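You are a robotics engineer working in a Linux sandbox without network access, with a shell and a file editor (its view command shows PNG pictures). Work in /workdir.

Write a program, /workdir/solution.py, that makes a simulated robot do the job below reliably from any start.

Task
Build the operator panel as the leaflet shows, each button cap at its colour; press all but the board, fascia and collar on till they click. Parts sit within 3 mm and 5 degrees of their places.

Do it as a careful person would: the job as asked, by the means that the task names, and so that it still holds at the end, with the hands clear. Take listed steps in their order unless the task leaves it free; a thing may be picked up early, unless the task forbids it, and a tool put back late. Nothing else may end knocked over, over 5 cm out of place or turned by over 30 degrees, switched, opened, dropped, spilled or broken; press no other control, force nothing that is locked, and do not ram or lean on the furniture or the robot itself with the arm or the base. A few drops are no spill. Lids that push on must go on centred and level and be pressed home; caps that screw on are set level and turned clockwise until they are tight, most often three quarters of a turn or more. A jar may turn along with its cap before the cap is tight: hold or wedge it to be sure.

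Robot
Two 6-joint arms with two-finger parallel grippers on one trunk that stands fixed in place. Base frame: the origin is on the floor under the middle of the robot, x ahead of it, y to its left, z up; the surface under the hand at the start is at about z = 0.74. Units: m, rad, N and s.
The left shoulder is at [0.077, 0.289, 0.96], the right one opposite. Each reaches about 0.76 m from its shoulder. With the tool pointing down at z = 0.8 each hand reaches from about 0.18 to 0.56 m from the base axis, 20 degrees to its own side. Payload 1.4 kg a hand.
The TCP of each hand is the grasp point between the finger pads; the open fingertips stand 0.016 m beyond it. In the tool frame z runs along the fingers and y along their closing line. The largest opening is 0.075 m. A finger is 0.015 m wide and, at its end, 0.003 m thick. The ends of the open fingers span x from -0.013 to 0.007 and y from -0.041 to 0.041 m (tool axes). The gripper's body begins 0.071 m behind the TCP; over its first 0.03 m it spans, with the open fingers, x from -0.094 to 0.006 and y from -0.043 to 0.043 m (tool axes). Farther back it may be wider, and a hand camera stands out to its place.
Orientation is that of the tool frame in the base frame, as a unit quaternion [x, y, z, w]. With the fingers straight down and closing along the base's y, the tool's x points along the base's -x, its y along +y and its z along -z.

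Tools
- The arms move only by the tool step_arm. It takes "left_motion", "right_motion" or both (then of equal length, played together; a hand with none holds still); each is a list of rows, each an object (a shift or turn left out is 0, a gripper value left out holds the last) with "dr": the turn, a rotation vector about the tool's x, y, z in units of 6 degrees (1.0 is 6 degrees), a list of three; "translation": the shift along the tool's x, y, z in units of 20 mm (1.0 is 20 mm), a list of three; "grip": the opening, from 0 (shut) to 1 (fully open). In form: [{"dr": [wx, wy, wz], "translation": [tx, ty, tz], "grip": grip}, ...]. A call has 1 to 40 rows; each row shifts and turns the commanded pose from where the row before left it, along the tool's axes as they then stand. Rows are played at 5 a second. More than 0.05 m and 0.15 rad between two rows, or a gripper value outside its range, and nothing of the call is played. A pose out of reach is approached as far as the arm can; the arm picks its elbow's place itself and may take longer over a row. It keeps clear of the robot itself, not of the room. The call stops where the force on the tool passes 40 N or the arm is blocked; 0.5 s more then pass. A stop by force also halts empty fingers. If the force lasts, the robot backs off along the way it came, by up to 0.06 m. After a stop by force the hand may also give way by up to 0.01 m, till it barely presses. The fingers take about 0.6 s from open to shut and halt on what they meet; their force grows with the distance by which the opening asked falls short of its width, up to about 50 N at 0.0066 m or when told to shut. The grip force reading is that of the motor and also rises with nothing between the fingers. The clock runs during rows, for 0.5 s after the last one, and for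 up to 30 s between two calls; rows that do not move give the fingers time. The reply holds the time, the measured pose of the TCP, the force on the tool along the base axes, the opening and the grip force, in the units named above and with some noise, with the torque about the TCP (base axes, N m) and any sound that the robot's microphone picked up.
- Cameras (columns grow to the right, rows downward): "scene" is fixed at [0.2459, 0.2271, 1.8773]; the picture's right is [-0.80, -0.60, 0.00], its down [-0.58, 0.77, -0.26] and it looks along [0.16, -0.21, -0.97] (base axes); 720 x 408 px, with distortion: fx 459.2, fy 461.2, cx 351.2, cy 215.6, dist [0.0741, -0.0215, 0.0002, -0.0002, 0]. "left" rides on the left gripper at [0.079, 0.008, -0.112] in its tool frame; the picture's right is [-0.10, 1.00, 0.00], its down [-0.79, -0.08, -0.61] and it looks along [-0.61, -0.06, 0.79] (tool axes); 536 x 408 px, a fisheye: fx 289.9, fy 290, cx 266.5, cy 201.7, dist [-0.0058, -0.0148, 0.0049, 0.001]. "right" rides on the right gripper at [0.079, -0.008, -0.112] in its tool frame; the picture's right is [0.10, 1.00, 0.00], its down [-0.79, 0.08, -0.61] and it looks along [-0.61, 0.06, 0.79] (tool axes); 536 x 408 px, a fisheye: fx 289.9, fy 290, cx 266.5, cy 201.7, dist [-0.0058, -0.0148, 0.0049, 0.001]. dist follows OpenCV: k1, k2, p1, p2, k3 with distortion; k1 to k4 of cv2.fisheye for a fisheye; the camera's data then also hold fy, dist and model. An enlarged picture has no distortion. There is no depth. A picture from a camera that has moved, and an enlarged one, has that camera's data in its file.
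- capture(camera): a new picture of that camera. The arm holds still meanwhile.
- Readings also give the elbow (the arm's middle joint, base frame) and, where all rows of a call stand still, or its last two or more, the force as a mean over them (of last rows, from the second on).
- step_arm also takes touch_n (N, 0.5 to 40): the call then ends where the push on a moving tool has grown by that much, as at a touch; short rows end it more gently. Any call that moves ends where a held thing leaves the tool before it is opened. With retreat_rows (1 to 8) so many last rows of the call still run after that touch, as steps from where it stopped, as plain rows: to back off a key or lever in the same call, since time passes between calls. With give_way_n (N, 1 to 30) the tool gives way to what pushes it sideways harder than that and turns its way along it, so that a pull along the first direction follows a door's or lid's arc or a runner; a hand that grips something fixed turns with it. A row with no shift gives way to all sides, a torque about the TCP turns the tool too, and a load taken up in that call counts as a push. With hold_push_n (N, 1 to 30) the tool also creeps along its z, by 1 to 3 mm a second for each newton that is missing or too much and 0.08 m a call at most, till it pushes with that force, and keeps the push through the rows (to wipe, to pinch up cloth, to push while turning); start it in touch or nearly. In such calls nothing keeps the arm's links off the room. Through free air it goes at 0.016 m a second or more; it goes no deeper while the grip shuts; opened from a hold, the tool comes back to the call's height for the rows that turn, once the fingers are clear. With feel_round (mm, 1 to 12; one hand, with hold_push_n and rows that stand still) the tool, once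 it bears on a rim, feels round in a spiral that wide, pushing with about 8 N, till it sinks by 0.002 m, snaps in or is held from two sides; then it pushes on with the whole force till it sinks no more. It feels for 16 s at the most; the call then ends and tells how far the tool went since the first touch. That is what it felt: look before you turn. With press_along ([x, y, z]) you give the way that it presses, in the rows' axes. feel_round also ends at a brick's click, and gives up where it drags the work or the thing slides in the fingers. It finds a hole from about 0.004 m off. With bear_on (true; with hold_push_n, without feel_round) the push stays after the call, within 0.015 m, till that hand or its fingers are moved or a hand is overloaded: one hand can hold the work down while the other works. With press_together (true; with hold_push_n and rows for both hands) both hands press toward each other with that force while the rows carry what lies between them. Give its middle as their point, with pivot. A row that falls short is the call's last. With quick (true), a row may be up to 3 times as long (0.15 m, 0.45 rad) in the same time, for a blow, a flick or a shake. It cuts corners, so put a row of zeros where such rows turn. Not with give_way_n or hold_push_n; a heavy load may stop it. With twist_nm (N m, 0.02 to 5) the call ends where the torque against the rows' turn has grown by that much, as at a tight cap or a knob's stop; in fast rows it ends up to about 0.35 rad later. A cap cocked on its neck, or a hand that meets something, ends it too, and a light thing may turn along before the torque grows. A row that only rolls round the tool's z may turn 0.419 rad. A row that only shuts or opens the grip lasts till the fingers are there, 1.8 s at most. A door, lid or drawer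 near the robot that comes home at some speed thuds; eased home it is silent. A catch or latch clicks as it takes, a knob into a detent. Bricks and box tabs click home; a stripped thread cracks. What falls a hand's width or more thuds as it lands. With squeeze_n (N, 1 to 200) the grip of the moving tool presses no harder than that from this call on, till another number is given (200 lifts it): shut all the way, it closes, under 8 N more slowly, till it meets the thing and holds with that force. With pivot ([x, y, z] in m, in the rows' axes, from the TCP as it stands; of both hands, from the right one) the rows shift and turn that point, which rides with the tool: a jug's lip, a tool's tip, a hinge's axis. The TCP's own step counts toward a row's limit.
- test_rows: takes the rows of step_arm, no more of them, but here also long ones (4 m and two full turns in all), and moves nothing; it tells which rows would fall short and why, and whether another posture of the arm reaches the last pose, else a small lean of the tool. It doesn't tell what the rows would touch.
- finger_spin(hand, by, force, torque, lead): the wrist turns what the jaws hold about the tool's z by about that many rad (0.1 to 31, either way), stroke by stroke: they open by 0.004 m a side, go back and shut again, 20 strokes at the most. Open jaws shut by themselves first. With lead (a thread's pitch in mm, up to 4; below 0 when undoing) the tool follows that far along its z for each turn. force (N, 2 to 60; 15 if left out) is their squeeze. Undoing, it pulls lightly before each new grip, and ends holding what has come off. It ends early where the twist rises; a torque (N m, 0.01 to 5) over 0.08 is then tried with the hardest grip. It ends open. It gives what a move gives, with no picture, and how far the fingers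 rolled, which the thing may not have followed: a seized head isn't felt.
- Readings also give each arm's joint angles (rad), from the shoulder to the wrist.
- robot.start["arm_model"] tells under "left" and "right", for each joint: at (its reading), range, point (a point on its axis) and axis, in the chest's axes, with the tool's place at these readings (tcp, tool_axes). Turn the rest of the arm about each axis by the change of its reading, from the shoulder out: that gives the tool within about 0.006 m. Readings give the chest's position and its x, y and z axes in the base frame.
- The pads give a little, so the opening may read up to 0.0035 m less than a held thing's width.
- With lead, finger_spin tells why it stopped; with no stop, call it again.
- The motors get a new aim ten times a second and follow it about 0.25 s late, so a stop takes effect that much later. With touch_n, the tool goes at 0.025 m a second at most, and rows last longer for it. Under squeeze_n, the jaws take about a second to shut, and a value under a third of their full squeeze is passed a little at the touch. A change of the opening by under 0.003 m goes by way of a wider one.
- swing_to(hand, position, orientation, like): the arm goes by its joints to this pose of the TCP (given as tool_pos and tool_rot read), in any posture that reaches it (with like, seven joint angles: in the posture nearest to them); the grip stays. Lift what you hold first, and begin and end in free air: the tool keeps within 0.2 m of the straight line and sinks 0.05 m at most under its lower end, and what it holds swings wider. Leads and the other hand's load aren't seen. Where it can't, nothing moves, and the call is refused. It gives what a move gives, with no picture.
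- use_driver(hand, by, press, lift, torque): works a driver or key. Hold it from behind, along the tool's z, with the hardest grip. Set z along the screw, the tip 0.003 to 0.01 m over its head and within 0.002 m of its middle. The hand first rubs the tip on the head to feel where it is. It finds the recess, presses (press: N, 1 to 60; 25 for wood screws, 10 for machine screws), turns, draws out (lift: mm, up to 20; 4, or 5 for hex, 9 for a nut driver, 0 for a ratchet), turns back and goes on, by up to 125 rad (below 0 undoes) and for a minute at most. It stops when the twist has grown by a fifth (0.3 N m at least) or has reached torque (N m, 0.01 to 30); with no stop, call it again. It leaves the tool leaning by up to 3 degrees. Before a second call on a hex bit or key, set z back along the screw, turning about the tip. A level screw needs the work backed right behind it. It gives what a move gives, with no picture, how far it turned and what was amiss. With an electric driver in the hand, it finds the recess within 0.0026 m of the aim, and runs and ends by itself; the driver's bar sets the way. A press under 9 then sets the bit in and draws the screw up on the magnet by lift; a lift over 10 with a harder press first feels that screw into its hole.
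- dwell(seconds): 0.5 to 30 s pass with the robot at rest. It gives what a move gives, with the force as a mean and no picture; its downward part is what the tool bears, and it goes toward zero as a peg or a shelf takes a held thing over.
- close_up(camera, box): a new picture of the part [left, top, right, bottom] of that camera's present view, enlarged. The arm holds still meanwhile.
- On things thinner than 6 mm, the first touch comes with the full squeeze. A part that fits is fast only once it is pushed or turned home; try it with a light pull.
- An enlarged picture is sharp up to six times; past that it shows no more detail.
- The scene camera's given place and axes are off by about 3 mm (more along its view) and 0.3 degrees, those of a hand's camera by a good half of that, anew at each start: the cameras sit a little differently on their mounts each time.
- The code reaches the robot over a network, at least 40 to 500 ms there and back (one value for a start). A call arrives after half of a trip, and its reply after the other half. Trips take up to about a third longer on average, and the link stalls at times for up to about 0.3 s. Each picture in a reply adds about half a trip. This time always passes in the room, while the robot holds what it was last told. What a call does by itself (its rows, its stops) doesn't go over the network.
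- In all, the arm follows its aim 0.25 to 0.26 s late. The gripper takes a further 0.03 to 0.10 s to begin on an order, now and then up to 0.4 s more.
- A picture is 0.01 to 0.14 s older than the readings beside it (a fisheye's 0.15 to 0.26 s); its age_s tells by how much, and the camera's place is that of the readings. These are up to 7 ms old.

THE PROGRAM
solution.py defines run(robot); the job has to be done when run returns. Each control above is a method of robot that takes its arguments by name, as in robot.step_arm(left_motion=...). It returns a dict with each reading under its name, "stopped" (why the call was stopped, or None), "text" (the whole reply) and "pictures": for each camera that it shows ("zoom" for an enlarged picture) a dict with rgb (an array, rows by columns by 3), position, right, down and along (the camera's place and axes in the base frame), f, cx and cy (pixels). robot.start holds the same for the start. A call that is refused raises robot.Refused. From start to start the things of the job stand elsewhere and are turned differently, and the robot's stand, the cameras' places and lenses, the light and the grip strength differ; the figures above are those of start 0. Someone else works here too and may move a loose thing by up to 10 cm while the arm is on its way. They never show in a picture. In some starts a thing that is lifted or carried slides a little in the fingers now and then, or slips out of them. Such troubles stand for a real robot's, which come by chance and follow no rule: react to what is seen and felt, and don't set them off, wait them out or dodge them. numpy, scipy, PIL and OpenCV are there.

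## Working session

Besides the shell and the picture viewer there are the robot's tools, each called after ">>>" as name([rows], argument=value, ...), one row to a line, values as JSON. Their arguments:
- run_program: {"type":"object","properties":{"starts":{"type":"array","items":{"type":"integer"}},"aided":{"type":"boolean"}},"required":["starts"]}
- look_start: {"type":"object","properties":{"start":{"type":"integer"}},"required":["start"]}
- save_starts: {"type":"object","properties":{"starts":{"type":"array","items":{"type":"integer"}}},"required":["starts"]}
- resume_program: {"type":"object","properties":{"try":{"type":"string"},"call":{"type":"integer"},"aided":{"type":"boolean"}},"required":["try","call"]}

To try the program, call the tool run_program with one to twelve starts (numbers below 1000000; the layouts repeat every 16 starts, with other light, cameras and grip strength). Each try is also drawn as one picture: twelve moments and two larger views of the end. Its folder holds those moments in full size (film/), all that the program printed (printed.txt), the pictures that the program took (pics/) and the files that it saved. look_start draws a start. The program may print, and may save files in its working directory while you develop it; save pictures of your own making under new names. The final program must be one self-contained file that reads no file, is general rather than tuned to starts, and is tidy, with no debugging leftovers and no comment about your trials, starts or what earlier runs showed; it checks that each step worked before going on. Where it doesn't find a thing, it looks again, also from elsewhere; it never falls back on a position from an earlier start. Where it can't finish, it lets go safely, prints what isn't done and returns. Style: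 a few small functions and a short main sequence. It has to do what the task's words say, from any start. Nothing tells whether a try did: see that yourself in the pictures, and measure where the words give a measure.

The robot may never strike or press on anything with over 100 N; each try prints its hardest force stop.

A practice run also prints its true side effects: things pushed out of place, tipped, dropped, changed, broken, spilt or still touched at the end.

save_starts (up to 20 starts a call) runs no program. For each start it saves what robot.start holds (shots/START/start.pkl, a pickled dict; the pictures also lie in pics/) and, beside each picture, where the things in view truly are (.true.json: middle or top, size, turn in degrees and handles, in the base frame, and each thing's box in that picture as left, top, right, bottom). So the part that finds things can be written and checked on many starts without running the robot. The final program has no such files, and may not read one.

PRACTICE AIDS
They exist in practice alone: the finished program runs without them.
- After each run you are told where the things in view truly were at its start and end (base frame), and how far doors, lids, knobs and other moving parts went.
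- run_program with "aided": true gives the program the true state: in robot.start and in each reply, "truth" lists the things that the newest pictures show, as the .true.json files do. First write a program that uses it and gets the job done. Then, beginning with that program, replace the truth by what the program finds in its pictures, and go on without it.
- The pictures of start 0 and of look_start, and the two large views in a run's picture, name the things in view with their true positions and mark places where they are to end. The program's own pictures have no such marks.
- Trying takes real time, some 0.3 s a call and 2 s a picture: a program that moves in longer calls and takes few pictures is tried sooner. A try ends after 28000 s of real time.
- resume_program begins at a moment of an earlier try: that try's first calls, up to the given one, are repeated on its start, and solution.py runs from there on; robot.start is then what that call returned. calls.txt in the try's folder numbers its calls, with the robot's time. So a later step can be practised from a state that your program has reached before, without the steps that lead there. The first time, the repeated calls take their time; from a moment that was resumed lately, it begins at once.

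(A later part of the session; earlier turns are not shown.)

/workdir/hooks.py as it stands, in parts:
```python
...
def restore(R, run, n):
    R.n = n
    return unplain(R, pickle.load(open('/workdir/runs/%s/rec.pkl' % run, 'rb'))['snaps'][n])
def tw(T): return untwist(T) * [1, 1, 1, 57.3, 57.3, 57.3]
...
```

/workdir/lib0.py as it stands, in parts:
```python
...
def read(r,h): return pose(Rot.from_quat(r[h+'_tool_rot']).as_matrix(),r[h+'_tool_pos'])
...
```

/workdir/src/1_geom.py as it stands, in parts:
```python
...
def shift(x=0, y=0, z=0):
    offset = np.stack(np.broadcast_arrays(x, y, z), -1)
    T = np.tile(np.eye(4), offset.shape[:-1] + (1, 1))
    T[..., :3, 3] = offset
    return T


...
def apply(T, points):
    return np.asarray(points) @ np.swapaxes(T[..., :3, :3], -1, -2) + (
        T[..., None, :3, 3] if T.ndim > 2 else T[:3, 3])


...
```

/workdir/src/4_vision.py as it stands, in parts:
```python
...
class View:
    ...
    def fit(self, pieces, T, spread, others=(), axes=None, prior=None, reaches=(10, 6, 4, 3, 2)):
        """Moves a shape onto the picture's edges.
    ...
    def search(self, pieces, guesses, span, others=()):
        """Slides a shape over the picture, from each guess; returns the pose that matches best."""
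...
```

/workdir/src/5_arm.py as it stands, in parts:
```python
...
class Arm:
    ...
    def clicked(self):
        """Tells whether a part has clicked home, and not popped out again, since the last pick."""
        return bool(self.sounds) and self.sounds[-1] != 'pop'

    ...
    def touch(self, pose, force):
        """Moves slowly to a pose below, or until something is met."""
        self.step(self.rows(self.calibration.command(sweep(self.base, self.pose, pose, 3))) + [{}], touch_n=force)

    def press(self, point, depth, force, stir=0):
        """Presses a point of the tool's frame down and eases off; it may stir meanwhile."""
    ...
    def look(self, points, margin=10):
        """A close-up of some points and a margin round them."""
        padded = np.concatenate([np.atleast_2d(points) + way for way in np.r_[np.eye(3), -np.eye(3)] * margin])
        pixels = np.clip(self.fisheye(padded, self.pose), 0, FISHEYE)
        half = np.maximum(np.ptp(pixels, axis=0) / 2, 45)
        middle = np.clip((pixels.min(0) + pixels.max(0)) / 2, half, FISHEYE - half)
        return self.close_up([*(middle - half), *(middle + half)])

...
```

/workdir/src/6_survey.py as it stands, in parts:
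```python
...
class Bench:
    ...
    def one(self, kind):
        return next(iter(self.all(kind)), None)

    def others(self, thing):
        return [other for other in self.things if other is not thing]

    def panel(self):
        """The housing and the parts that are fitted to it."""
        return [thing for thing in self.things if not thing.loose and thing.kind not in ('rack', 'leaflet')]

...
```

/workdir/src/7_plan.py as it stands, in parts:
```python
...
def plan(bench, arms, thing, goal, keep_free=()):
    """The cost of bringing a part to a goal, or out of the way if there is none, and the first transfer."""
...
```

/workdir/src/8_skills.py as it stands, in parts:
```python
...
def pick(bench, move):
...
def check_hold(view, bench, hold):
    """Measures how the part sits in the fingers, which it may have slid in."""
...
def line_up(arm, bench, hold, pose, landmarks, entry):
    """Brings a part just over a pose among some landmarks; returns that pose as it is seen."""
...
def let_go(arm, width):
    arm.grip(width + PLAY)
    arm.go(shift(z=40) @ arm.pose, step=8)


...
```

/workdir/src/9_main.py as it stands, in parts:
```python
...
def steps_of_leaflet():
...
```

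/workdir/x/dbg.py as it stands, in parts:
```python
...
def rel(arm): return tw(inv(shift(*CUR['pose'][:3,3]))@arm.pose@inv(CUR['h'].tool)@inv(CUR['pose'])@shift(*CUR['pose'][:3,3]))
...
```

```bash
cd /workdir && cat src/6_survey.py src/7_plan.py
```

```text
# ---------------------------------------------------------------- calibrating

RESTING = np.array([20, 20, 3, 0.01, 0.01, 0.3])
UNCALIBRATED = np.array([30, 30, 25, 0.06, 0.06, 0.1])
OVERVIEWS = ((30, 370, 300, 15), (30, 410, 300, 25), (45, 400, 300, 25), (15, 370, 300, 20),
             (40, 300, 270, 5), (55, 340, 300, 15))


def park(arm):
    arm.go(arm.station(-45, 250, 260, 0))


def fingertips(arm):
    """Where the open fingers truly are, from where they were expected, and how sure that is."""
    fingers = both_fingers(FINGER, arm.width)
    view = arm.look(apply(arm.pose, np.vstack(fingers)), 4)
    view.hand = view.cover([apply(view.tool, [[x, y, z] for y in (-70, 70) for x, z in (
        (6.5, -9), (6.5, -50), (-100, -50), (-30, 35))])])
    pieces = [(finger, DARKER, False) for finger in fingers]
    T = view.search(pieces, view.tool @ shift(*np.outer((-0.5, 0, 0.87), np.arange(-3, 4, 1.5))), 5)
    T, quality, _ = view.fit(pieces, T, (1.5, 1.5, 1.5, 0.002, 0.002, 0.003), prior=view.tool)
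    return quality, (inv(view.tool) @ T)[:3, 3]


def find_mount(arm):
    """Corrects the place of the camera on the hand by the sight of the fingers."""
    sights = []
    for station in ((-45, 250, 260, 0), (-20, 330, 260, 0), (0, 300, 240, 0), (20, 300, 240, 0)):
        arm.go(arm.station(*station), width=OPEN)
        sights.append(fingertips(arm))
        if sum(quality > 0.85 for quality, _ in sights) == 2:
            break
    best = sorted(sights, key=lambda sight: -sight[0])[:2]
    arm.mount = shift(*-np.mean([offset for _, offset in best], 0)) @ arm.given_mount


def housing_in(view):
    """The pose of the housing in a wide view, and its covariance; or None."""
    for blob in blobs(view.colours['white'], 1500):
        T, length, width = rectangle(view, blob, 19)
        if 200 < length < 360 and 120 < width < 260:
            facing = T @ turn('z', np.pi * (T[0, 1] < 0))
            T, quality, covariance = view.locate(SHAPES['housing'], facing, UNCALIBRATED, 20)
            if quality > 0.75:
                return T, covariance
    return None


def find_housing(arm, housing):
    """Looks for the housing. Its first sighting fixes its pose for both arms."""
    for station in OVERVIEWS:
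        arm.go(arm.station(*station))
        view = arm.close_up(WIDE)
        view.gain = arm.gain = view.bench_gain()
        found = housing_in(view)
        if found:
            housing = housing or Thing('housing', level(found[0]))
            arm.learn(view, *found, housing.pose)
            return housing
    raise Trouble('the housing was not found')


def varied_views(arm, housing, count):
    """Poses that show the housing, in postures as unlike each other as can be."""
    inward, radius, z, swivel, pitch = np.mgrid[0:65:8, 240:560:40, 140:300:50, -45:46:15, -10:41:10].reshape(5, -1)
    poses = arm.station(inward, radius, z, pitch, swivel)
    q, room = arm.calibration.joints(poses)
    pixels = arm.fisheye(apply(housing.pose, ring(0, 0, 30, 110, 65)), poses)
    good = ((room > 0.15) & ((pixels > (40, 15)) & (pixels < (496, 300))).all((1, 2))
            & (pixels[..., 1].mean(1) < 200) & (norm(poses[:, :3, 3] - housing.centre(), axis=1) < 290)
            & (poses[:, 0, 3] < housing.centre()[0]) & ((poses @ arm.mount)[:, 0, 3] > 190))
    poses, q = poses[good], q[good]
    distance = norm(q - arm.calibration.joints(arm.pose)[0], axis=1)
    chosen = []
    for _ in range(min(count, len(poses))):
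        chosen.append(distance.argmax())
        distance = np.minimum(distance, norm(q - q[chosen[-1]], axis=1))
    return poses[sorted(chosen, key=lambda k: q[k, 5])]


def calibrate(arm, housing):
    for pose in varied_views(arm, housing, 8):
        arm.go(pose)
        view = arm.look(housing.body(), 15)
        T, quality, covariance = view.locate(housing.pieces, housing.pose, UNCALIBRATED, 30)
        if quality > 0.75:
            arm.learn(view, T, covariance, housing.pose)
    if len(arm.calibration.sights) < 5:
        raise Trouble(f'the {arm.side} arm could not be calibrated')


# ---------------------------------------------------------------- finding things

WIDE = (90, 15, 446, 270)
SURVEY = ((40, 390, 300, 15), (5, 390, 300, 15), (-25, 390, 300, 15),
          (-25, 230, 260, 0), (10, 230, 260, 0), (45, 230, 260, 0))
SECOND_SURVEY = ((55, 330, 230, 0), (40, 480, 260, 25), (20, 480, 260, 25), (20, 330, 230, 0),
                 (-10, 330, 230, 0), (-10, 470, 260, 20), (-45, 330, 250, 5), (-10, 170, 230, -10),
                 (35, 170, 230, -10), (70, 230, 240, 0))
KINDS_BY_COLOUR = {'red': ('mushroom',), 'orange': ('cap', 'relay'), 'yellow': ('cap', 'collar'),
                   'green': ('cap',), 'blue': ('cap', 'screen'),
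                   'white': ('cap', 'knob', 'rivet', 'window', 'screen')}


def colour_of(view, pixels):
    """The strong colour that fills a good part of some pixels, else white."""
    index = tuple(np.clip(pixels, 0, len(view.rgb) - 1).astype(int).T[::-1])
    shares = {name: view.colours[name][index].mean() for name in HUES}
    name = max(shares, key=shares.get)
    return name if shares[name] > 0.3 else 'white'


class Bench:
    """The table and what is known to stand on it."""

    def __init__(self, housing):
        self.things = [housing]
        self.edge = np.zeros((0, 2), np.float32)

    def all(self, kind):
        return [thing for thing in self.things if thing.kind == kind]

    def one(self, kind):
        return next(iter(self.all(kind)), None)

    def others(self, thing):
        return [other for other in self.things if other is not thing]

    def panel(self):
        """The housing and the parts that are fitted to it."""
        return [thing for thing in self.things if not thing.loose and thing.kind not in ('rack', 'leaflet')]

    def unexplained(self, view, mask):
        """The part of a mask that lies over the table and on nothing that is known."""
        table = cv2.erode(np.uint8(view.cover([self.near_edge(view)])), np.ones((7, 7), np.uint8)) > 0
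        bodies = [thing.body()[view.depth(thing.body()) > 20] for thing in self.things]
        return mask & table & ~view.hand & ~view.cover([body for body in bodies if len(body)], 2 + view.f / 250)

    def near_edge(self, view):
        """Points along the table's edge that lie in front of a camera."""
        points = np.linspace(self.edge, np.roll(self.edge, 1, 0), 30).reshape(-1, 2)
        points = np.c_[points, np.zeros(len(points))]
        return points[view.depth(points) > 40]

    def extend(self, view):
        """Adds the table top that a wide view shows."""
        for blob in blobs(view.colours['bench'], 3000):
            points = view.ground(blob[::7], 0)
            points = points[norm(points - view.eye, axis=1) < 900, :2]
            self.edge = cv2.convexHull(np.float32(np.r_[self.edge, points]))[:, 0]

    def add_fixtures(self, view):
        """Looks for the leaflet and the rack, behind and in front of the housing."""
        home = self.one('housing').pose
        if not self.one('rack'):
            T, quality, _ = view.locate(SHAPES['rack'], home @ shift(y=-150), RESTING, 40, self.things, 1)
            if quality > 0.8 and view.clear(view.pixels(apply(T, ring(0, 0, 9, 90, 14)))).all():
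                self.things.append(Thing('rack', level(T)))
        if not self.one('leaflet'):
            sheet = SHAPES['leaflet'][:1]
            x, yaw = np.mgrid[-120:121:120, -16:17:4].reshape(2, -1)
            T = view.stencil.search(sheet, home @ shift(x, 220) @ turn('z', yaw * DEG), 90, self.things)
            T = view.stencil.fit(sheet, T, RESTING * [3, 1, 1, 3, 1, 1], self.things, reaches=(30, 20, 12, 6))[0]
            T, quality, covariance = view.fit(sheet, T, RESTING * [1, 1, 1, 3, 1, 1], self.things)
            if quality > 0.6 and covariance[0, 0] < 9:
                self.things.append(Thing('leaflet', level(T)))

    def add_plate(self, arm, view, kind, colour):
        """Looks for the board or the fascia by its colour."""
        for blob in blobs(self.unexplained(view, view.colours[colour]), 500)[:2]:
            T, length, width = rectangle(view, blob, 5)
            if 120 < length < 300 and 60 < width < 220 and not self.one(kind):
                near = arm.look(apply(T, ring(0, 0, 20, 110, 70)), 25)
                guesses = T @ turn('z', np.arange(4) * np.pi / 2)
                T, quality, _ = max((near.locate(SHAPES[kind], guess, RESTING, 40, self.things, 2)
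                                     for guess in guesses), key=lambda found: found[1])
                if quality > 0.7:
                    self.things.append(Thing(kind, level(T)))

    def identify(self, view, point):
        """The small part that a close-up shows near a point, or None."""
        patches = blobs(self.unexplained(view, ~view.colours['bench']), 150)
        if not patches:
            return None
        blob = min(patches, key=lambda blob: norm(blob - view.pixels(point), axis=1).min())
        T, length, _ = rectangle(view, blob, 12)
        colour = colour_of(view, blob)
        best = (0.72, None)
        for kind in KINDS_BY_COLOUR[colour]:
            thing = Thing(kind, T, colour)
            yaws = [0] if thing.round else range(0, 180, 6)
            guess = view.search(thing.pieces, T @ turn('z', np.multiply(yaws, DEG)), 8 + length / 4, self.things)
            found, quality, _ = view.fit(thing.pieces, guess, RESTING * [1, 1, 0.5, 1, 1, 1], self.things)
            if quality > best[0] and abs(found[2, 3]) < 6:
                thing.pose = level(found)
                best = (quality, thing)
        return best[1]

    def scan(self, arm):
        """Takes a wide view and adds what is new in it."""
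        view = arm.close_up(WIDE)
        self.extend(view)
        self.add_fixtures(view)
        for kind, colour in (('board', 'green'), ('fascia', 'black')):
            if not self.one(kind):
                self.add_plate(arm, view, kind, colour)
        for blob in blobs(self.unexplained(view, ~view.colours['bench']), 25):
            T, length, width = rectangle(view, blob, 12)
            point = apply(T, [0, 0, 12])
            if 6 < width < 90 and length < 130 and norm(point - view.eye) < 680:
                thing = self.identify(arm.look(point, length / 2 + 16), point)
                if thing:
                    self.things.append(thing)


# ---------------------------------------------------------------- planning

# A grip: its middle (x, y), the height of the fingertips, the turn of the closing line from
# the part's y axis in degrees, the width between the fingers, and a cost.
GRIPS = {
    'board': [*[(x, -47, 27, 90, 34, 0) for x in (-56, -28, 0, 28, 56)],
              *[(*POST, 31, yaw, 15.4, 0.3) for yaw in range(0, 180, 30)],
              (-85, 12, 27, 0, 46.8, 0.3)],
    'fascia': [(-85, 22, 6, 90, 70, 0.2), *[(x, 57.5, 6, 0, 35, 0) for x in (-26, -12, 2)]],
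    'screen': [(0, 0, 5, 0, 32, 0), (0, 0, 5, 90, 72, 0.8)],
    'relay': [(0, 0, low, yaw, width, low / 60) for low in (6, 10) for yaw, width in ((0, 18), (90, 22))],
    'rivet': [(0, 0, 19.3, 0, 14, 0)],
    'window': [(0, 0, 9, 0, 48, 0)],
    'cap': [(0, 0, 5, 0, 18, 0)],
    'knob': [(0, 0, 5, 0, 22, 0)],
    'collar': [(0, 0, 2.8, 0, 44, 0)],
    'mushroom': [(0, 0, 9, 0, 36, 0)],
}
PITCHES = np.arange(-10, 61, 5) * DEG
PAD = shift(z=10)
PLAY = 7
TRANSFER = 1.5
GRID_ORIGIN, GRID_SIZE = np.array([0, -750]), np.array([1200, 1600])


def hand_points(gap):
    """Points on the hand's outside, about gap apart, and the finger that each moves with."""
    finger = []
    for z in np.arange(16, -62, -gap * 0.7):
        back = np.interp(-z, (-16, 0, 11, 23, 54), (-6, -18, -30, -44, -100))
        thick = np.interp(-z, (-16, 0, 11, 45, 66), (2.2, 5, 7.5, 20, 32))
        finger += [(x, y, z) for x in np.linspace(6, back, 2 + int((6 - back) / gap / (1 + (z < -20))))
                   for y in np.linspace(0, thick, 2 + int(thick / gap / 1.5))]
    palm = [(x, y, -56) for x in np.linspace(16, -114, 2 + int(80 / gap)) for y in np.linspace(-52, 52, 2 + int(60 / gap))]
    wrist = [(x, y, z) for x, z in ((16, -100), (-114, -100), (-5, -200), (-83, -200)) for y in (-45, 0, 45)]
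    camera = [(88 + 22 * np.cos(a), y, -120 + 22 * np.sin(a))
              for a in np.linspace(-0.6, 2.4, 2 + int(30 / gap)) for y in np.linspace(-26, 26, 2 + int(40 / gap))]
    points = np.r_[finger, np.multiply(finger, (1, -1, 1)), palm, wrist, camera]
    sides = np.repeat([1, -1, 0], [len(finger), len(finger), len(points) - 2 * len(finger)])
    return points, np.outer(sides, (0, 0.5, 0))


FINE_HAND, COARSE_HAND = hand_points(6), hand_points(30)


def underside(thing, margin):
    """Points over the footprint of a thing and a margin round it."""
    hx, hy = thing.size[:2] / 2 + margin
    x, y = np.meshgrid(np.linspace(-hx, hx, 2 + int(hx / 5)), np.linspace(-hy, hy, 2 + int(hy / 5)))
    return np.c_[x.ravel(), y.ravel(), np.full(x.size, 0.5)]


class Relief:
    """The heights of what stands on the table, with the small loose parts kept apart."""

    def __init__(self, bench, things):
        self.small = [thing for thing in things if thing.loose and thing.size[0] < 100]
        self.fixed, self.low = np.ones(GRID_SIZE, np.float32), np.zeros(GRID_SIZE, np.float32)
        self.owner = np.zeros(GRID_SIZE, np.int32)
        self.paint(self.fixed, bench.edge, 0, 0)
        self.fixed[:135] = 400
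        solids = [apply(thing.pose, solid) for thing in things if thing not in self.small for solid in thing.solids]
        for solid in sorted(solids, key=lambda solid: solid[:, 2].max()):
            self.paint(self.fixed, solid, solid[:, 2].max(), 1)
        for k, thing in enumerate(self.small):
            self.paint(self.low, thing.body(), thing.body()[:, 2].max() + 4, 4)
            self.paint(self.owner, thing.body(), 1 << k, 4)

    @staticmethod
    def paint(layer, points, value, margin):
        outline = cv2.convexHull((points[:, :2] - GRID_ORIGIN)[:, ::-1].round().astype(np.int32))
        cv2.fillConvexPoly(layer, outline, float(value))
        if margin:
            cv2.polylines(layer, [outline], True, float(value), 2 * margin)

    def clash(self, points):
        """For sets of points: whether they hit something fixed, and a bit for each small part hit."""
        i, j = np.moveaxis(np.clip(points[..., :2] - GRID_ORIGIN + 0.5, 0, GRID_SIZE - 1).astype(np.int32), -1, 0)
        z = points[..., 2]
        return (z < self.fixed[i, j]).any(-1), np.bitwise_or.reduce(self.owner[i, j] * (z < self.low[i, j]), -1)

    def cost(self, points):
        hit, bits = self.clash(points)
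        return np.where(hit, np.inf, TRANSFER * np.bitwise_count(bits))

    def in_the_way(self, points):
        bits = self.clash(points)[1]
        return [thing for k, thing in enumerate(self.small) if bits >> k & 1]


class Grasp:
    """Ways to hold a part: tool poses in the part's frame, openings to come with, and costs."""

    def __init__(self, tool, width, cost):
        self.tool, self.width, self.cost = tool, width, cost
        self.opening = np.minimum(width + PLAY, OPEN)

    def __getitem__(self, k):
        return Grasp(self.tool[k], self.width[k], self.cost[k])

    def hand(self, poses, model=FINE_HAND):
        points, spread = model
        return apply(poses, points + spread * np.asarray(self.opening)[..., None, None])


def grasps_of(thing):
    flips = (0, 180) if SYMMETRY.get(thing.kind) == 1 else (0,)
    x, y, low, yaw, width, cost, flip, pitch = np.array(
        [(*grip, flip, pitch) for grip in GRIPS[thing.kind] for flip in flips for pitch in PITCHES]).T
    z = low + 6 * np.cos(pitch) + 5.5 * abs(np.sin(pitch))
    tool = shift(x, y, z) @ turn('z', (yaw + flip) * DEG) @ turn('y', -pitch) @ DOWN @ inv(PAD)
    grasps = Grasp(tool, width, cost + 0.7 * (pitch - 0.2) ** 2)
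    points = grasps.hand(tool)[:, :, None]
    return grasps[~((points > thing.boxes[:, 0]) & (points < thing.boxes[:, 1])).all(-1).any((1, 2))]


def turns_of(thing, count=24):
    """The turns that leave a part as it was."""
    count = SYMMETRY.get(thing.kind, count)
    return turn('z', np.arange(count) * 2 * np.pi / count)


def reach_costs(arm, relief, poses, grasps, fine):
    """The cost of having the hand in each grasp (last axis) at each pose of the part."""
    tools = poses[..., None, :, :] @ grasps.tool
    q, room = arm.calibration.joints(tools)
    costs = np.where(room > 0.03, 2 * np.maximum(0.35 - room, 0) + 0.15 * (q[..., 4:] ** 2).sum(-1), np.inf)
    index = np.nonzero(np.isfinite(costs))
    for first in range(0, len(index[0]), 2000):
        part = tuple(axis[first:first + 2000] for axis in index)
        points = grasps[part[-1]].hand(tools[part], FINE_HAND if fine else COARSE_HAND)
        costs[part] += relief.cost(points)
        if fine:
            costs[part] += np.where(arm.calibration.joints(shift(z=45) @ tools[part])[1] > 0, 0, np.inf)
            for way in ((3, 0, 0), (-3, 0, 0), (0, 3, 0), (0, -3, 0)):
                costs[part] += 0.25 * (relief.cost(points + way) > 0)
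    return costs


def resting_places(bench, relief, thing):
    """Poses in which a part can be set down for a while, and their costs."""
    if thing.kind == 'rivet':
        poses = bench.one('rack').pose @ shift(np.array(RACK_XS), 0, 2.5)
        return poses, relief.cost(apply(poses, ring(0, 0, 20, 5)))
    big = thing.size[0] > 100
    yaws = [0] if thing.round else np.arange(0, 360 / SYMMETRY[thing.kind], 20)
    x, y, yaw = (a.ravel() for a in np.meshgrid(np.arange(200, 680, 24), np.arange(-420, 540, 24), yaws))
    poses = shift(x, y) @ turn('z', yaw * DEG)
    poses = poses[np.isfinite(relief.cost(apply(poses, ring(0, 0, 0.5, *thing.size[:2] / 2 + 8))))]
    costs = relief.cost(apply(poses, underside(thing, 8 if big else 16)))
    costs += norm(poses[:, :2, 3] - bench.one('housing').pose[:2, 3], axis=1) / 1000
    keep = np.argsort(costs, kind='stable')[:min(np.isfinite(costs).sum(), 4000)]
    keep = keep[::1 + len(keep) // (2000 if big else 700)]
    return poses[keep], costs[keep]


class Transfer:
    """One arm takes a part in some grasp from where it is to a pose."""

    def __init__(self, arm, thing, grasp, start, end, final, blockers):
        self.arm, self.thing, self.grasp, self.start, self.end = arm, thing, grasp, start, end
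        self.final, self.blockers = final, blockers


def plan(bench, arms, thing, goal, keep_free=()):
    """The cost of bringing a part to a goal, or out of the way if there is none, and the first transfer."""
    relief = Relief(bench, [*bench.others(thing), *keep_free])
    grasps, turns = grasps_of(thing), turns_of(thing)

    def costs_at(poses, fine=True):
        turned = poses[..., None, :, :] @ (turns if fine else turns_of(thing, 8))
        return np.stack([reach_costs(arm, relief, turned, grasps, fine) for arm in arms], -2)

    def transfer(pose, final):
        there = costs_at(pose)
        total = start + there.min(0)
        a, k = np.unravel_index(total.argmin(), total.shape)
        ends = np.array([thing.pose @ turns[here[:, a, k].argmin()], pose @ turns[there[:, a, k].argmin()]])
        points = [*grasps[k].hand(ends @ grasps.tool[k]), apply(pose, underside(thing, 8))[:0 if final else None]]
        return total.min(), Transfer(arms[a], thing, grasps[k], *ends, final, relief.in_the_way(np.vstack(points)))

    here = costs_at(thing.pose)
    start = here.min(0) + grasps.cost
    best = (np.inf, None) if goal is None else transfer(goal, True)
    if best[0] > TRANSFER + 0.5 and np.isfinite(start).any():
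        places, place_costs = resting_places(bench, relief, thing)
        rough = np.concatenate([costs_at(part, False).min(1) for part in np.array_split(places, 1 + len(places) // 100)])
        onward = place_costs
        if goal is not None:
            value = end = costs_at(goal).min(0) + grasps.cost
            for _ in range(3):
                onward = place_costs + TRANSFER + (rough + value).min((1, 2))
                after, value = value, np.minimum(end, (rough + onward[:, None, None]).min(0) + grasps.cost)
        totals = (start + rough).min((1, 2)) + onward
        for n in np.argsort(totals)[:40]:
            if totals[n] < best[0] - 0.1:
                cost, step = transfer(places[n], False)
                cost += place_costs[n] + (0 if goal is None else TRANSFER + (costs_at(places[n]).min(0) + after).min())
                best = min(best, (cost, step), key=lambda option: option[0])
    return best
```

```bash
cd /workdir && cat src/8_skills.py src/9_main.py hooks.py x/dbg.py x/e7.py build.py
```

```text
# ---------------------------------------------------------------- moving among the things

SAFE = 92


def outside(arm, held):
    """Points on the hand and on what it holds, in the tool's frame."""
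    points, spread = FINE_HAND
    load = [apply(inv(held.tool), np.r_[underside(held.thing, 0), held.thing.points[::9]])] if held else []
    return np.vstack([points[::3] + spread[::3] * arm.width, *load])


def is_free(arm, relief, poses, points):
    """Tells whether the tool can be at all of some poses."""
    return (arm.calibration.joints(poses)[1] > 0).all() and relief.cost(apply(poses, points)).max() == 0


def raised(arm, relief, pose, points):
    """A pose near another in which hand and load pass over everything but the leaflet."""
    back, lean = np.mgrid[0:200:20, -20:21:10].reshape(2, -1)
    x, y = (inv(arm.base) @ pose @ WRIST)[:2, 3]
    axes = shift(*pose[:3, 3]) @ turn('z', np.arctan2(y, x))
    poses = axes @ shift(-back) @ turn('y', -lean * DEG) @ inv(axes) @ pose
    poses = shift(z=np.maximum(SAFE - apply(poses, points)[..., 2].min(1), 0)) @ poses
    room = arm.calibration.joints(poses)[1]
    for k in np.argsort(back + 3 * abs(lean) + 1000 * np.maximum(0.1 - room, 0))[:12]:
        if is_free(arm, relief, sweep(arm.base, pose, poses[k], 15), points):
            return poses[k]
    return poses[room.argmax()]


def travel(arm, bench, target, held=None, width=None):
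    """Moves up, over and down to a pose in free air."""
    relief = Relief(bench, bench.others(held and held.thing))
    points = outside(arm, held)
    stations = [raised(arm, relief, pose, points) for pose in (arm.pose, target)]
    for _ in range(4):
        if is_free(arm, relief, sweep(arm.base, *stations[len(stations) // 2 - 1:][:2], 20), points):
            break
        middle = len(stations) // 2
        stations[middle:middle] = [drawn_back(arm, pose) for pose in stations[middle - 1:middle + 1]]
    arm.go(*stations, target, step=25 if held else 35, width=width)


def drawn_back(arm, pose):
    way = (arm.base - pose @ WRIST)[:2, 3]
    return shift(*way / norm(way) * 45, 15) @ pose


# ---------------------------------------------------------------- picking and placing

STANDING = np.array([10, 10, 0.5, 0.003, 0.003, 0.1])
GRIPPED = np.array([0.7, 0.5, 0.5, 0.01, 0.02, 0.01])
SLID = np.array([6, 0.7, 6, 0.02, 0.25, 0.02])
SHIFTED = np.array([3, 3, 1, 0.003, 0.003, 0.01])


class Hold:
    """A part in the hand; tool is the tool's pose in the part's frame."""

    def __init__(self, thing, tool, width):
        self.thing, self.tool, self.width = thing, tool, width


def sight(arm, bench, thing):
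    """Where a close look finds a loose part that has not been moved."""
    others = bench.others(thing)
    view = arm.look(thing.body(), 14)
    guess = view.search(thing.pieces, [thing.pose], 8, others)
    spread = STANDING * [1, 1, 1, 1, 1, 0.01 if thing.round else 1]
    seen, quality, _ = view.fit(thing.pieces, guess, spread, others, prior=thing.pose)
    if quality < 0.6:
        raise Trouble(f'the {thing} is not where it was')
    return seen


def pick(bench, move):
    arm, thing, grasp = move.arm, move.thing, move.grasp
    thing.pose = move.start
    above = max(thing.body()[:, 2].max() + 4 - apply(thing.pose @ grasp.tool, [0, 0, 16])[2], 12)
    travel(arm, bench, shift(z=above + 20) @ thing.pose @ grasp.tool, width=grasp.opening)
    seen = sight(arm, bench, thing)
    arm.settle(shift(z=above) @ seen @ grasp.tool, 1)
    seen = sight(arm, bench, thing)
    arm.settle(seen @ grasp.tool, 1)
    arm.grip(0)
    if not -4.5 < arm.width - grasp.width < 1.5:
        raise Trouble(f'the {thing} was not gripped')
    arm.sounds.clear()
    miss = untwist(inv(seen @ grasp.tool @ PAD) @ arm.pose @ PAD) * [1, 0, 1, 0, 1, 0]
    hold = Hold(thing, grasp.tool @ PAD @ twist(miss) @ inv(PAD), arm.width)
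    arm.go(shift(z=30) @ arm.pose, step=8)
    return hold


def check_hold(view, bench, hold):
    """Measures how the part sits in the fingers, which it may have slid in."""
    thing = hold.thing
    others, pad, expected = bench.others(thing), view.tool @ PAD, view.tool @ inv(hold.tool)
    seen, quality, _ = view.fit(thing.pieces, expected, GRIPPED, others, axes=pad)
    if quality < 0.8:
        ways = np.mgrid[-1:2, -1:2].reshape(2, -1).T
        guesses = [pad @ shift(z=4 * way) @ turn('y', 0.15 * lean) @ inv(pad) @ expected for way, lean in ways]
        guess = view.search(thing.pieces, guesses, 8, others)
        slid, better, _ = view.fit(thing.pieces, guess, SLID, others, axes=pad, prior=expected)
        if better > quality + 0.1:
            seen, quality = slid, better
    if quality < 0.4:
        raise Trouble(f'the {thing} is not seen in the hand')
    thing.pose, hold.tool = seen, inv(seen) @ view.tool


def find_shift(view, landmarks, point, others):
    """How some things that belong together lie shifted from where they were, seen near a point.

    Their poses take up the level part of that shift.
    """
    home = landmarks[0].pose
    pieces = [(apply(inv(home) @ thing.pose, points), shade, solid)
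              for thing in landmarks for points, shade, solid in thing.pieces]
    seen, quality, _ = view.fit(pieces, view.search(pieces, [home], 8, others), SHIFTED, others,
                                axes=shift(*point), prior=home)
    if quality < 0.5:
        raise Trouble(f'the {landmarks[0].kind} is not where it was')
    for thing in landmarks:
        thing.pose = level(seen) @ inv(home) @ thing.pose
    return seen @ inv(home)


def line_up(arm, bench, hold, pose, landmarks, entry):
    """Brings a part just over a pose among some landmarks; returns that pose as it is seen."""
    thing = hold.thing
    high = max(entry + 20, 42 * (thing.kind == 'board'))
    travel(arm, bench, shift(z=high) @ pose @ hold.tool, hold)
    view = arm.look(np.r_[apply(pose, thing.points), apply(arm.pose @ inv(hold.tool), thing.points)], 35)
    check_hold(view, bench, hold)
    if landmarks:
        pose = find_shift(view, landmarks, pose[:3, 3], [thing]) @ pose
    arm.go(shift(z=entry + 10) @ pose @ hold.tool, step=8)
    arm.settle(shift(z=entry + 3) @ pose @ hold.tool, 0.6 if landmarks else 2)
    return pose


def push_home(arm, hold, pose, force):
    """Lowers a part into a pose, with some force if it has to click. Tells if it got there."""
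    def height():
        return (inv(pose) @ arm.pose @ inv(hold.tool))[2, 3]

    def home():
        return arm.clicked() or height() < 2.5

    arm.touch(shift(z=4 if force else -5) @ pose @ hold.tool, 3)
    point = apply(inv(hold.tool) if force else PAD, [0, 0, 0])
    if force:
        arm.press(point, np.clip(height() + 1, 0, 8), force)
    for push, stir in ((3, 4), (force + 7, 0)) if force else ((1, 0), (2, 4), (3, 6)):
        if not home():
            arm.press(point, np.clip(height() + 1, 0, 8), push, stir)
            if not force:
                arm.touch(shift(z=-5 - height()) @ arm.pose, 3)
    return home()


def let_go(arm, width):
    arm.grip(width + PLAY)
    arm.go(shift(z=40) @ arm.pose, step=8)


def thumb(arm, bench, thing, tool, force):
    """Presses a part home from above with the fingertips; tool is the grasp that brought it."""
    width = 0 if thing.round else thing.size[1] - 9
    tip = min(FINGER * [1, 0, 1], key=lambda point: apply(tool, point)[2])
    on_top = shift(*([0, 0, thing.size[2]] - apply(tool, tip))) @ tool
    arm.go(shift(z=25) @ thing.pose @ on_top, step=8, width=width)
    view = arm.look(thing.body(), 35)
    expected = thing.pose
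    pose = find_shift(view, bench.panel(), thing.centre(), [thing]) @ expected
    arm.settle(shift(z=7) @ pose @ on_top, 1)
    arm.touch(shift(z=-4) @ pose @ on_top, 2)
    for push in (force, force + 7):
        if not arm.clicked():
            arm.press(tip, 2, push)
    arm.go(shift(z=35) @ arm.pose, step=8)


def place(arm, bench, hold, pose, landmarks=(), entry=0, force=0):
    """Puts a held part into a pose among some landmarks and lets it go."""
    thing, anchor = hold.thing, copy(landmarks[0].pose) if landmarks else None
    offset = inv(anchor) @ pose if landmarks else None
    for _ in range(3):
        seen = line_up(arm, bench, hold, pose, landmarks, entry)
        pose = landmarks[0].pose @ offset if landmarks else pose
        if push_home(arm, hold, seen, force):
            break
        arm.go(shift(z=entry + 10) @ seen @ hold.tool, step=8)
    else:
        raise Trouble(f'the {thing} did not go into its place')
    thing.pose = pose
    let_go(arm, hold.width)
    if force and not arm.clicked():
        thumb(arm, bench, thing, hold.tool, force)


# ---------------------------------------------------------------- the job

class Seat:
    """A place on the panel: the part it takes, what carries it, and how it is entered.

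    entry is the height at which the part first meets the panel; force is 0 if it doesn't click.
    """

    def __init__(self, kind, base, offset, entry, force):
        self.kind, self.base, self.offset, self.entry, self.force = kind, base, offset, entry, force
        self.colour = None

    def pose(self, bench):
        return bench.one(self.base).pose @ shift(*self.offset)

    def takes(self, thing):
        return thing.loose and thing.kind == self.kind and self.colour in (None, thing.colour)


def steps_of_leaflet():
    return [
        [Seat('board', 'housing', (0, 0, 12), 10, 0)],
        [Seat('screen', 'board', (*DISPLAY, 10.3), 7, 8)],
        [Seat('relay', 'board', (x, y, 6), 8, 12) for x, y in RELAYS],
        [Seat('fascia', 'housing', (0, 0, 35), 27, 0)],
        [Seat('rivet', 'fascia', (x, y, -2), 15, 6) for x, y in CORNERS],
        [Seat('window', 'fascia', (*DISPLAY, 7), 7, 8)],
        [Seat('cap', 'board', (x, -47, 37.5), 9, 8) for x in CAP_XS],
        [Seat('knob', 'board', (x, y, 37.5), 9, 8) for x, y in POTS],
        [Seat('collar', 'fascia', (*POST, 13), 19, 0)],
        [Seat('mushroom', 'board', (*POST, 45), 10, 8)]]

# ==== development hooks (never part of the final program)
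import pickle, time, sys, traceback
np.set_printoptions(precision=2, suppress=True, linewidth=190)
class Rec:
    def __init__(s, robot):
        s._r = robot; s.start = robot.start; s.Refused = robot.Refused; s.n = 0; s.t0 = time.time(); s.views = []; s.fits = []; s.calls = []; s.tag = ''; s.last = robot.start; s.wait = 0
    def __getattr__(s, name):
        def call(**k):
            t = time.time(); r = getattr(s._r, name)(**k); s.wait += time.time() - t; s.n += 1; s.last = r
            s.calls.append((s.n, name, k, {a: b for a, b in r.items() if a != 'pictures'}))
            return r
        return call
    def save(s, **more):
        pickle.dump(dict(views=s.views, fits=s.fits, calls=s.calls, start=s.start, **more), open('rec.pkl', 'wb'))
REC = None
_close_up = Arm.close_up
def _cu(self, box):
    v = _close_up(self, box); v.n = REC.n
    REC.views.append(dict(n=REC.n, side=self.side, f=v.f, cx=v.c[0], cy=v.c[1], camera=v.camera, tool=v.tool, width=self.width, reading=self.reading, tag=REC.tag, gain=self.gain, caller=sys._getframe(1).f_code.co_name + '<' + sys._getframe(2).f_code.co_name))
    return v
Arm.close_up = _cu
_fit = View.fit
def _f(self, pieces, T, spread, others=(), **k):
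    out = _fit(self, pieces, T, spread, others, **k)
    kind = next((a for a, b in SHAPES.items() if b is pieces), None)
    REC.fits.append(dict(n=getattr(self, 'n', -1), kind=kind, pieces=None if kind else pieces, T0=T, spread=spread, others=[(o.kind, o.pose) for o in others], k=k, T=out[0], q=out[1], cov=out[2], caller=sys._getframe(1).f_code.co_name))
    return out
View.fit = _f
def dump(x): return [(t.kind, t.colour, t.pose) for t in x]
def run(robot):
    global REC
    REC = Rec(robot); REC.more = {}
    try: experiment(REC)
    except Exception: traceback.print_exc(file=sys.stdout)
    REC.save(**REC.more); print('calls', REC.n, 'real %.0f wait %.0f' % (time.time() - REC.t0, REC.wait))
import io, base64, zlib
def plain(arms, bench, **extra):
    return pickle.dumps(dict(arms=[dict({k: v for k, v in a.__dict__.items() if k not in ('robot', 'calibration', 'picture', 'reply')}, picture={k: v for k, v in a.picture.items() if k != 'rgb'}, terms=a.calibration.terms, sights=a.calibration.sights) for a in arms],
        things=[{k: v for k, v in t.__dict__.items() if k not in ('pieces', 'solids', 'points', 'boxes', 'size', 'middle')} for t in bench.things], bench={k: v for k, v in bench.__dict__.items() if k != 'things'}, extra=extra))
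def snap(arms, bench, label='', **extra):
    REC.more.setdefault('snaps', {})[REC.n] = plain(arms, bench, **extra); print('@%d %s' % (REC.n, label))
def unplain(R, data):
    d = pickle.loads(data); arms = []
    for s in d['arms']:
        a = Arm.__new__(Arm); a.calibration = Calibration(s['side']); a.calibration.terms = s.pop('terms'); a.calibration.sights = s.pop('sights'); a.__dict__.update(s); a.robot = R; arms.append(a)
    things = []
    for s in d['things']:
        t = Thing(s['kind'], s['pose'], s['colour']); t.__dict__.update(s); things.append(t)
    bench = Bench(things[0]); bench.__dict__.update(d['bench']); bench.things = things
    return arms, bench, d['extra']
def restore(R, run, n):
    R.n = n
    return unplain(R, pickle.load(open('/workdir/runs/%s/rec.pkl' % run, 'rb'))['snaps'][n])
def tw(T): return untwist(T) * [1, 1, 1, 57.3, 57.3, 57.3]
def said(reply): return ' | '.join(l for l in reply['text'].split('\n') if not l.startswith(('left_', 'right_', 'chest', 't:', 'left joints', 'right joints')))
def err(arm,T): return np.r_[(arm.pose-T)[:3,3],tw(inv(T)@arm.pose)[3:]]
def wrapf(name,after):
    f=globals()[name]
    def g(*a,**k):
        pre=[x.tool.copy() if isinstance(x,Hold) else None for x in a]
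        r=f(*a,**k);after(r,pre,*a,**k);return r
    globals()[name]=g
lastq=lambda:'%d q%.2f'%(REC.fits[-1]['n'],REC.fits[-1]['q'])
wrapf('sight',lambda r,p,arm,b,t:print('  sight',t,lastq(),tw(inv(t.pose)@r)[[0,1,2,5]]))
wrapf('pick',lambda r,p,b,m:print('  picked w%.1f'%r.width,tw(inv(m.grasp.tool@PAD)@r.tool@PAD)[[0,2,4]]))
wrapf('check_hold',lambda r,p,v,b,h:print('  hold',lastq(),tw(inv(PAD)@inv(h.tool)@p[2]@PAD)))
wrapf('find_shift',lambda r,p,v,l,pt,o:print('  shift',lastq(),apply(r,pt)-pt,tw(r)[3:]))
CUR={}
def _lu(r,p,arm,b,h,*a): CUR.update(h=h,pose=r);print('  lined',rel(arm))
wrapf('line_up',_lu)
def rel(arm): return tw(inv(shift(*CUR['pose'][:3,3]))@arm.pose@inv(CUR['h'].tool)@inv(CUR['pose'])@shift(*CUR['pose'][:3,3]))
def wrapm(name):
    f=getattr(Arm,name)
    def g(s,*a,**k):
        f(s,*a,**k)
        if CUR: print('   ',REC.n,name,[round(float(x),1) for x in a[1:]],rel(s),s.reply[s.side+'_wrist_force'],said(s.reply)[:30])
    setattr(Arm,name,g)
wrapm('touch');wrapm('press')
wrapf('let_go',lambda r,p,arm,w:print('  let go',arm.sounds))
def pitch_of(m): return np.arccos(-(m.end@m.grasp.tool)[2,2])/DEG
exec(open('/workdir/x/dbg.py').read())
def do(arms,bench,seat,t=None):
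    goal=seat.pose(bench);opts=[plan(bench,arms,t,goal) for t in bench.things if seat.takes(t)];c,m=min(opts,key=lambda o:o[0])
    if m is None or not m.final or m.blockers: print('SKIP',seat.kind,c,m and (m.final,list(map(str,m.blockers))));return
    a,t=m.arm,m.thing;print('=====',t,a.side,'pitch %.0f cost %.2f'%(pitch_of(m),c))
    for o in arms:
        if o is not a and norm((o.pose-o.station(-45,250,260,0))[:3,3])>30: travel(o,bench,o.station(-45,250,260,0))
    h=pick(bench,m)
    try: place(a,bench,h,m.end,bench.panel(),seat.entry,seat.force)
    except Trouble as e: print(e);raise
    v=a.look(t.body(),30);D=find_shift(v,bench.panel(),t.pose[:3,3],[t]);T,q,_=v.fit(t.pieces,D@t.pose,np.array([.3,.3,5,.01,.01,.03]),bench.others(t));print('  seen',v.n,'%.2f'%q,tw(inv(D@t.pose)@T))
    t.loose=False;snap(arms,bench,'%s in'%t)
def experiment(R):
    arms,bench,_=restore(R,'014_start1',273)
    for a in arms: a.sounds=[]
    S=steps_of_leaflet()
    for s,c in zip(S[6],'green blue white orange yellow green'.split()): s.colour=c
    for s in S[4][2:]+S[5]+S[6][2:5]+S[7][:1]+S[8]+S[9]: do(arms,bench,s)
import sys,glob
src=''.join(open(f).read() for f in sorted(glob.glob('/workdir/src/[0-9]*.py')))
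if len(sys.argv)>1: src+=open('/workdir/hooks.py').read()+open(sys.argv[1]).read()
open('/workdir/solution.py','w').write(src.rstrip()+'\n');compile(src,'s','exec');print(src.count('\n'),'lines')
```

```bash
cd /workdir && cat > x/e8.py <<'EOF'
exec(open('/workdir/x/dbg.py').read())
def experiment(R):
    arms,bench,_=restore(R,'017_start1',436)
    seat=steps_of_leaflet()[9][0]
    t=bench.one('mushroom');c,m=plan(bench,arms,t,seat.pose(bench));a=m.arm
    h=pick(bench,m)
    pose=line_up(a,bench,h,m.end,bench.panel(),seat.entry)
    a.touch(shift(z=4)@pose@h.tool,3)
    point=apply(inv(h.tool),[0,0,0])
    for f in (8,14,20,27,35):
        a.press(point,2,f)
        v=a.look(apply(pose,t.points),30);check_hold(v,bench,h);print(rel(a))
        if a.clicked(): break
    let_go(a,h.width)
    v=a.look(apply(pose,t.points),30);T,q,_=v.fit(t.pieces,v.search(t.pieces,[shift(z=z)@pose for z in range(-6,7,2)],1),np.array([.3,.3,5,.01,.01,.03]),bench.others(t),prior=pose);print(q,tw(inv(pose)@T))
EOF
python build.py x/e8.py; ls runs; grep -c . runs/017_start1/calls.txt
```

```text
1400 lines
002_start1
003_start4
004_start4
005_start4
006_start0
006_start1
006_start2
006_start3
006_start4
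006_start5
006_start6
006_start7
007_start10
007_start11
007_start12
007_start13
007_start14
007_start15
007_start8
007_start9
008_start1
008_start12
008_start2
008_start4
009_start6
009_start7
010_start13
010_start3
010_start6
010_start7
011_start0
011_start1
011_start2
011_start4
012_start1
013_start1
014_start1
015_start1
016_start1
017_start1
462
```

>>> resume_program(try="017_start1", call=436)

```text
start 1: the program ran to its end; ended at 743 s after 19 calls; force stops 0; side effects: none; picture: runs/018_start1/film.png
truly, at the start (base frame, m): green circuit board middle [0.522, 0.46, 0.767], turned -92.0 degrees; black fascia middle [0.473, -0.214, 0.747], turned -89.0 degrees; yellow collar middle [0.246, -0.122, 0.744], turned 31.0 degrees; orange relay middle [0.422, 0.5, 0.749], turned -80.0 degrees; orange relay middle [0.558, 0.231, 0.749], turned -174.0 degrees; blue screen middle [0.363, 0.333, 0.747], turned -137.0 degrees; grey push rivet middle [0.209, 0.51, 0.753], turned 63.0 degrees; grey push rivet middle [0.305, 0.05, 0.753], turned -36.0 degrees; grey push rivet middle [0.295, 0.28, 0.753], turned 141.0 degrees; grey push rivet middle [0.22, -0.046, 0.753], turned 40.0 degrees; white glass window middle [0.234, 0.363, 0.747], turned 23.0 degrees; green button cap middle [0.345, -0.123, 0.748], turned -157.0 degrees; blue button cap middle [0.268, -0.301, 0.748], turned 11.0 degrees; white button cap middle [0.224, 0.011, 0.748], turned 4.0 degrees; orange button cap middle [0.304, -0.106, 0.748], turned 117.0 degrees; yellow button cap middle [0.347, -0.307, 0.748], turned 36.0 degrees
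truly, at the end (base frame, m): green circuit board middle [0.415, 0.15, 0.779], turned -90.0 degrees; black fascia middle [0.415, 0.15, 0.781], turned -90.0 degrees; yellow collar middle [0.433, 0.075, 0.792], turned 75.0 degrees; blue screen middle [0.437, 0.162, 0.77], turned 90.0 degrees; grey push rivet middle [0.209, 0.51, 0.753], turned 63.0 degrees; grey push rivet middle [0.305, 0.05, 0.753], turned -36.0 degrees; grey push rivet middle [0.352, 0.258, 0.786], turned 135.0 degrees; grey push rivet middle [0.352, 0.042, 0.786], turned 62.0 degrees; white glass window middle [0.437, 0.162, 0.79], turned -90.0 degrees; green button cap middle [0.345, -0.123, 0.748], turned -157.0 degrees; blue button cap middle [0.268, -0.301, 0.748], turned 11.0 degrees; white button cap middle [0.368, 0.164, 0.797], turned 50.0 degrees; orange button cap middle [0.368, 0.136, 0.797], turned 132.0 degrees; yellow button cap middle [0.368, 0.108, 0.797], turned 96.0 degrees; green button cap middle [0.321, -0.059, 0.748], turned -57.0 degrees; silver knob middle [0.447, 0.235, 0.798], turned 72.0 degrees
  sight mushroom 438 q0.99 [0.82 2.59 0.41 0.  ]
  sight mushroom 440 q0.96 [1.41 3.01 0.06 0.  ]
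  picked w34.2 [-0.25  0.35 -0.13]
  hold 445 q0.94 [-0.22 -0.02 -0.11  0.11  0.13 -0.05]
  shift 445 q0.80 [-0.9   1.51  1.64] [-0.05 -0.    0.23]
  lined [ 0.72 -0.   13.68 -0.06 -0.37  0.22]
    448 touch [3.0] [ 1.5  -1.98  6.1  -0.24 -0.37 -0.07] [-0.6, -0.1, 0.8] 
    449 press [2.0, 8.0] [ 1.1  -0.98  2.82 -0.16 -0.13 -0.16] [0.0, 0.3, -0.3] 
  hold 450 q0.97 [ 0.05  0.03 -0.12  0.09  0.   -0.03]
[ 0.95 -1.18  3.31 -0.25 -0.13 -0.09]
    451 press [2.0, 14.0] [ 1.44 -0.58 -0.76 -0.16 -0.1  -0.05] [-0.4, 0.3, -0.1] heard: snap
  hold 452 q1.00 [-0.01  0.01 -0.02  0.04  0.04 -0.01]
[ 1.26 -0.88 -0.62 -0.14 -0.06  0.  ]
  let go ['snap']
0.9393939393939394 [ 0.09 -0.7   0.02  0.47  0.31  0.02]
calls 455 real 93 wait 92
```

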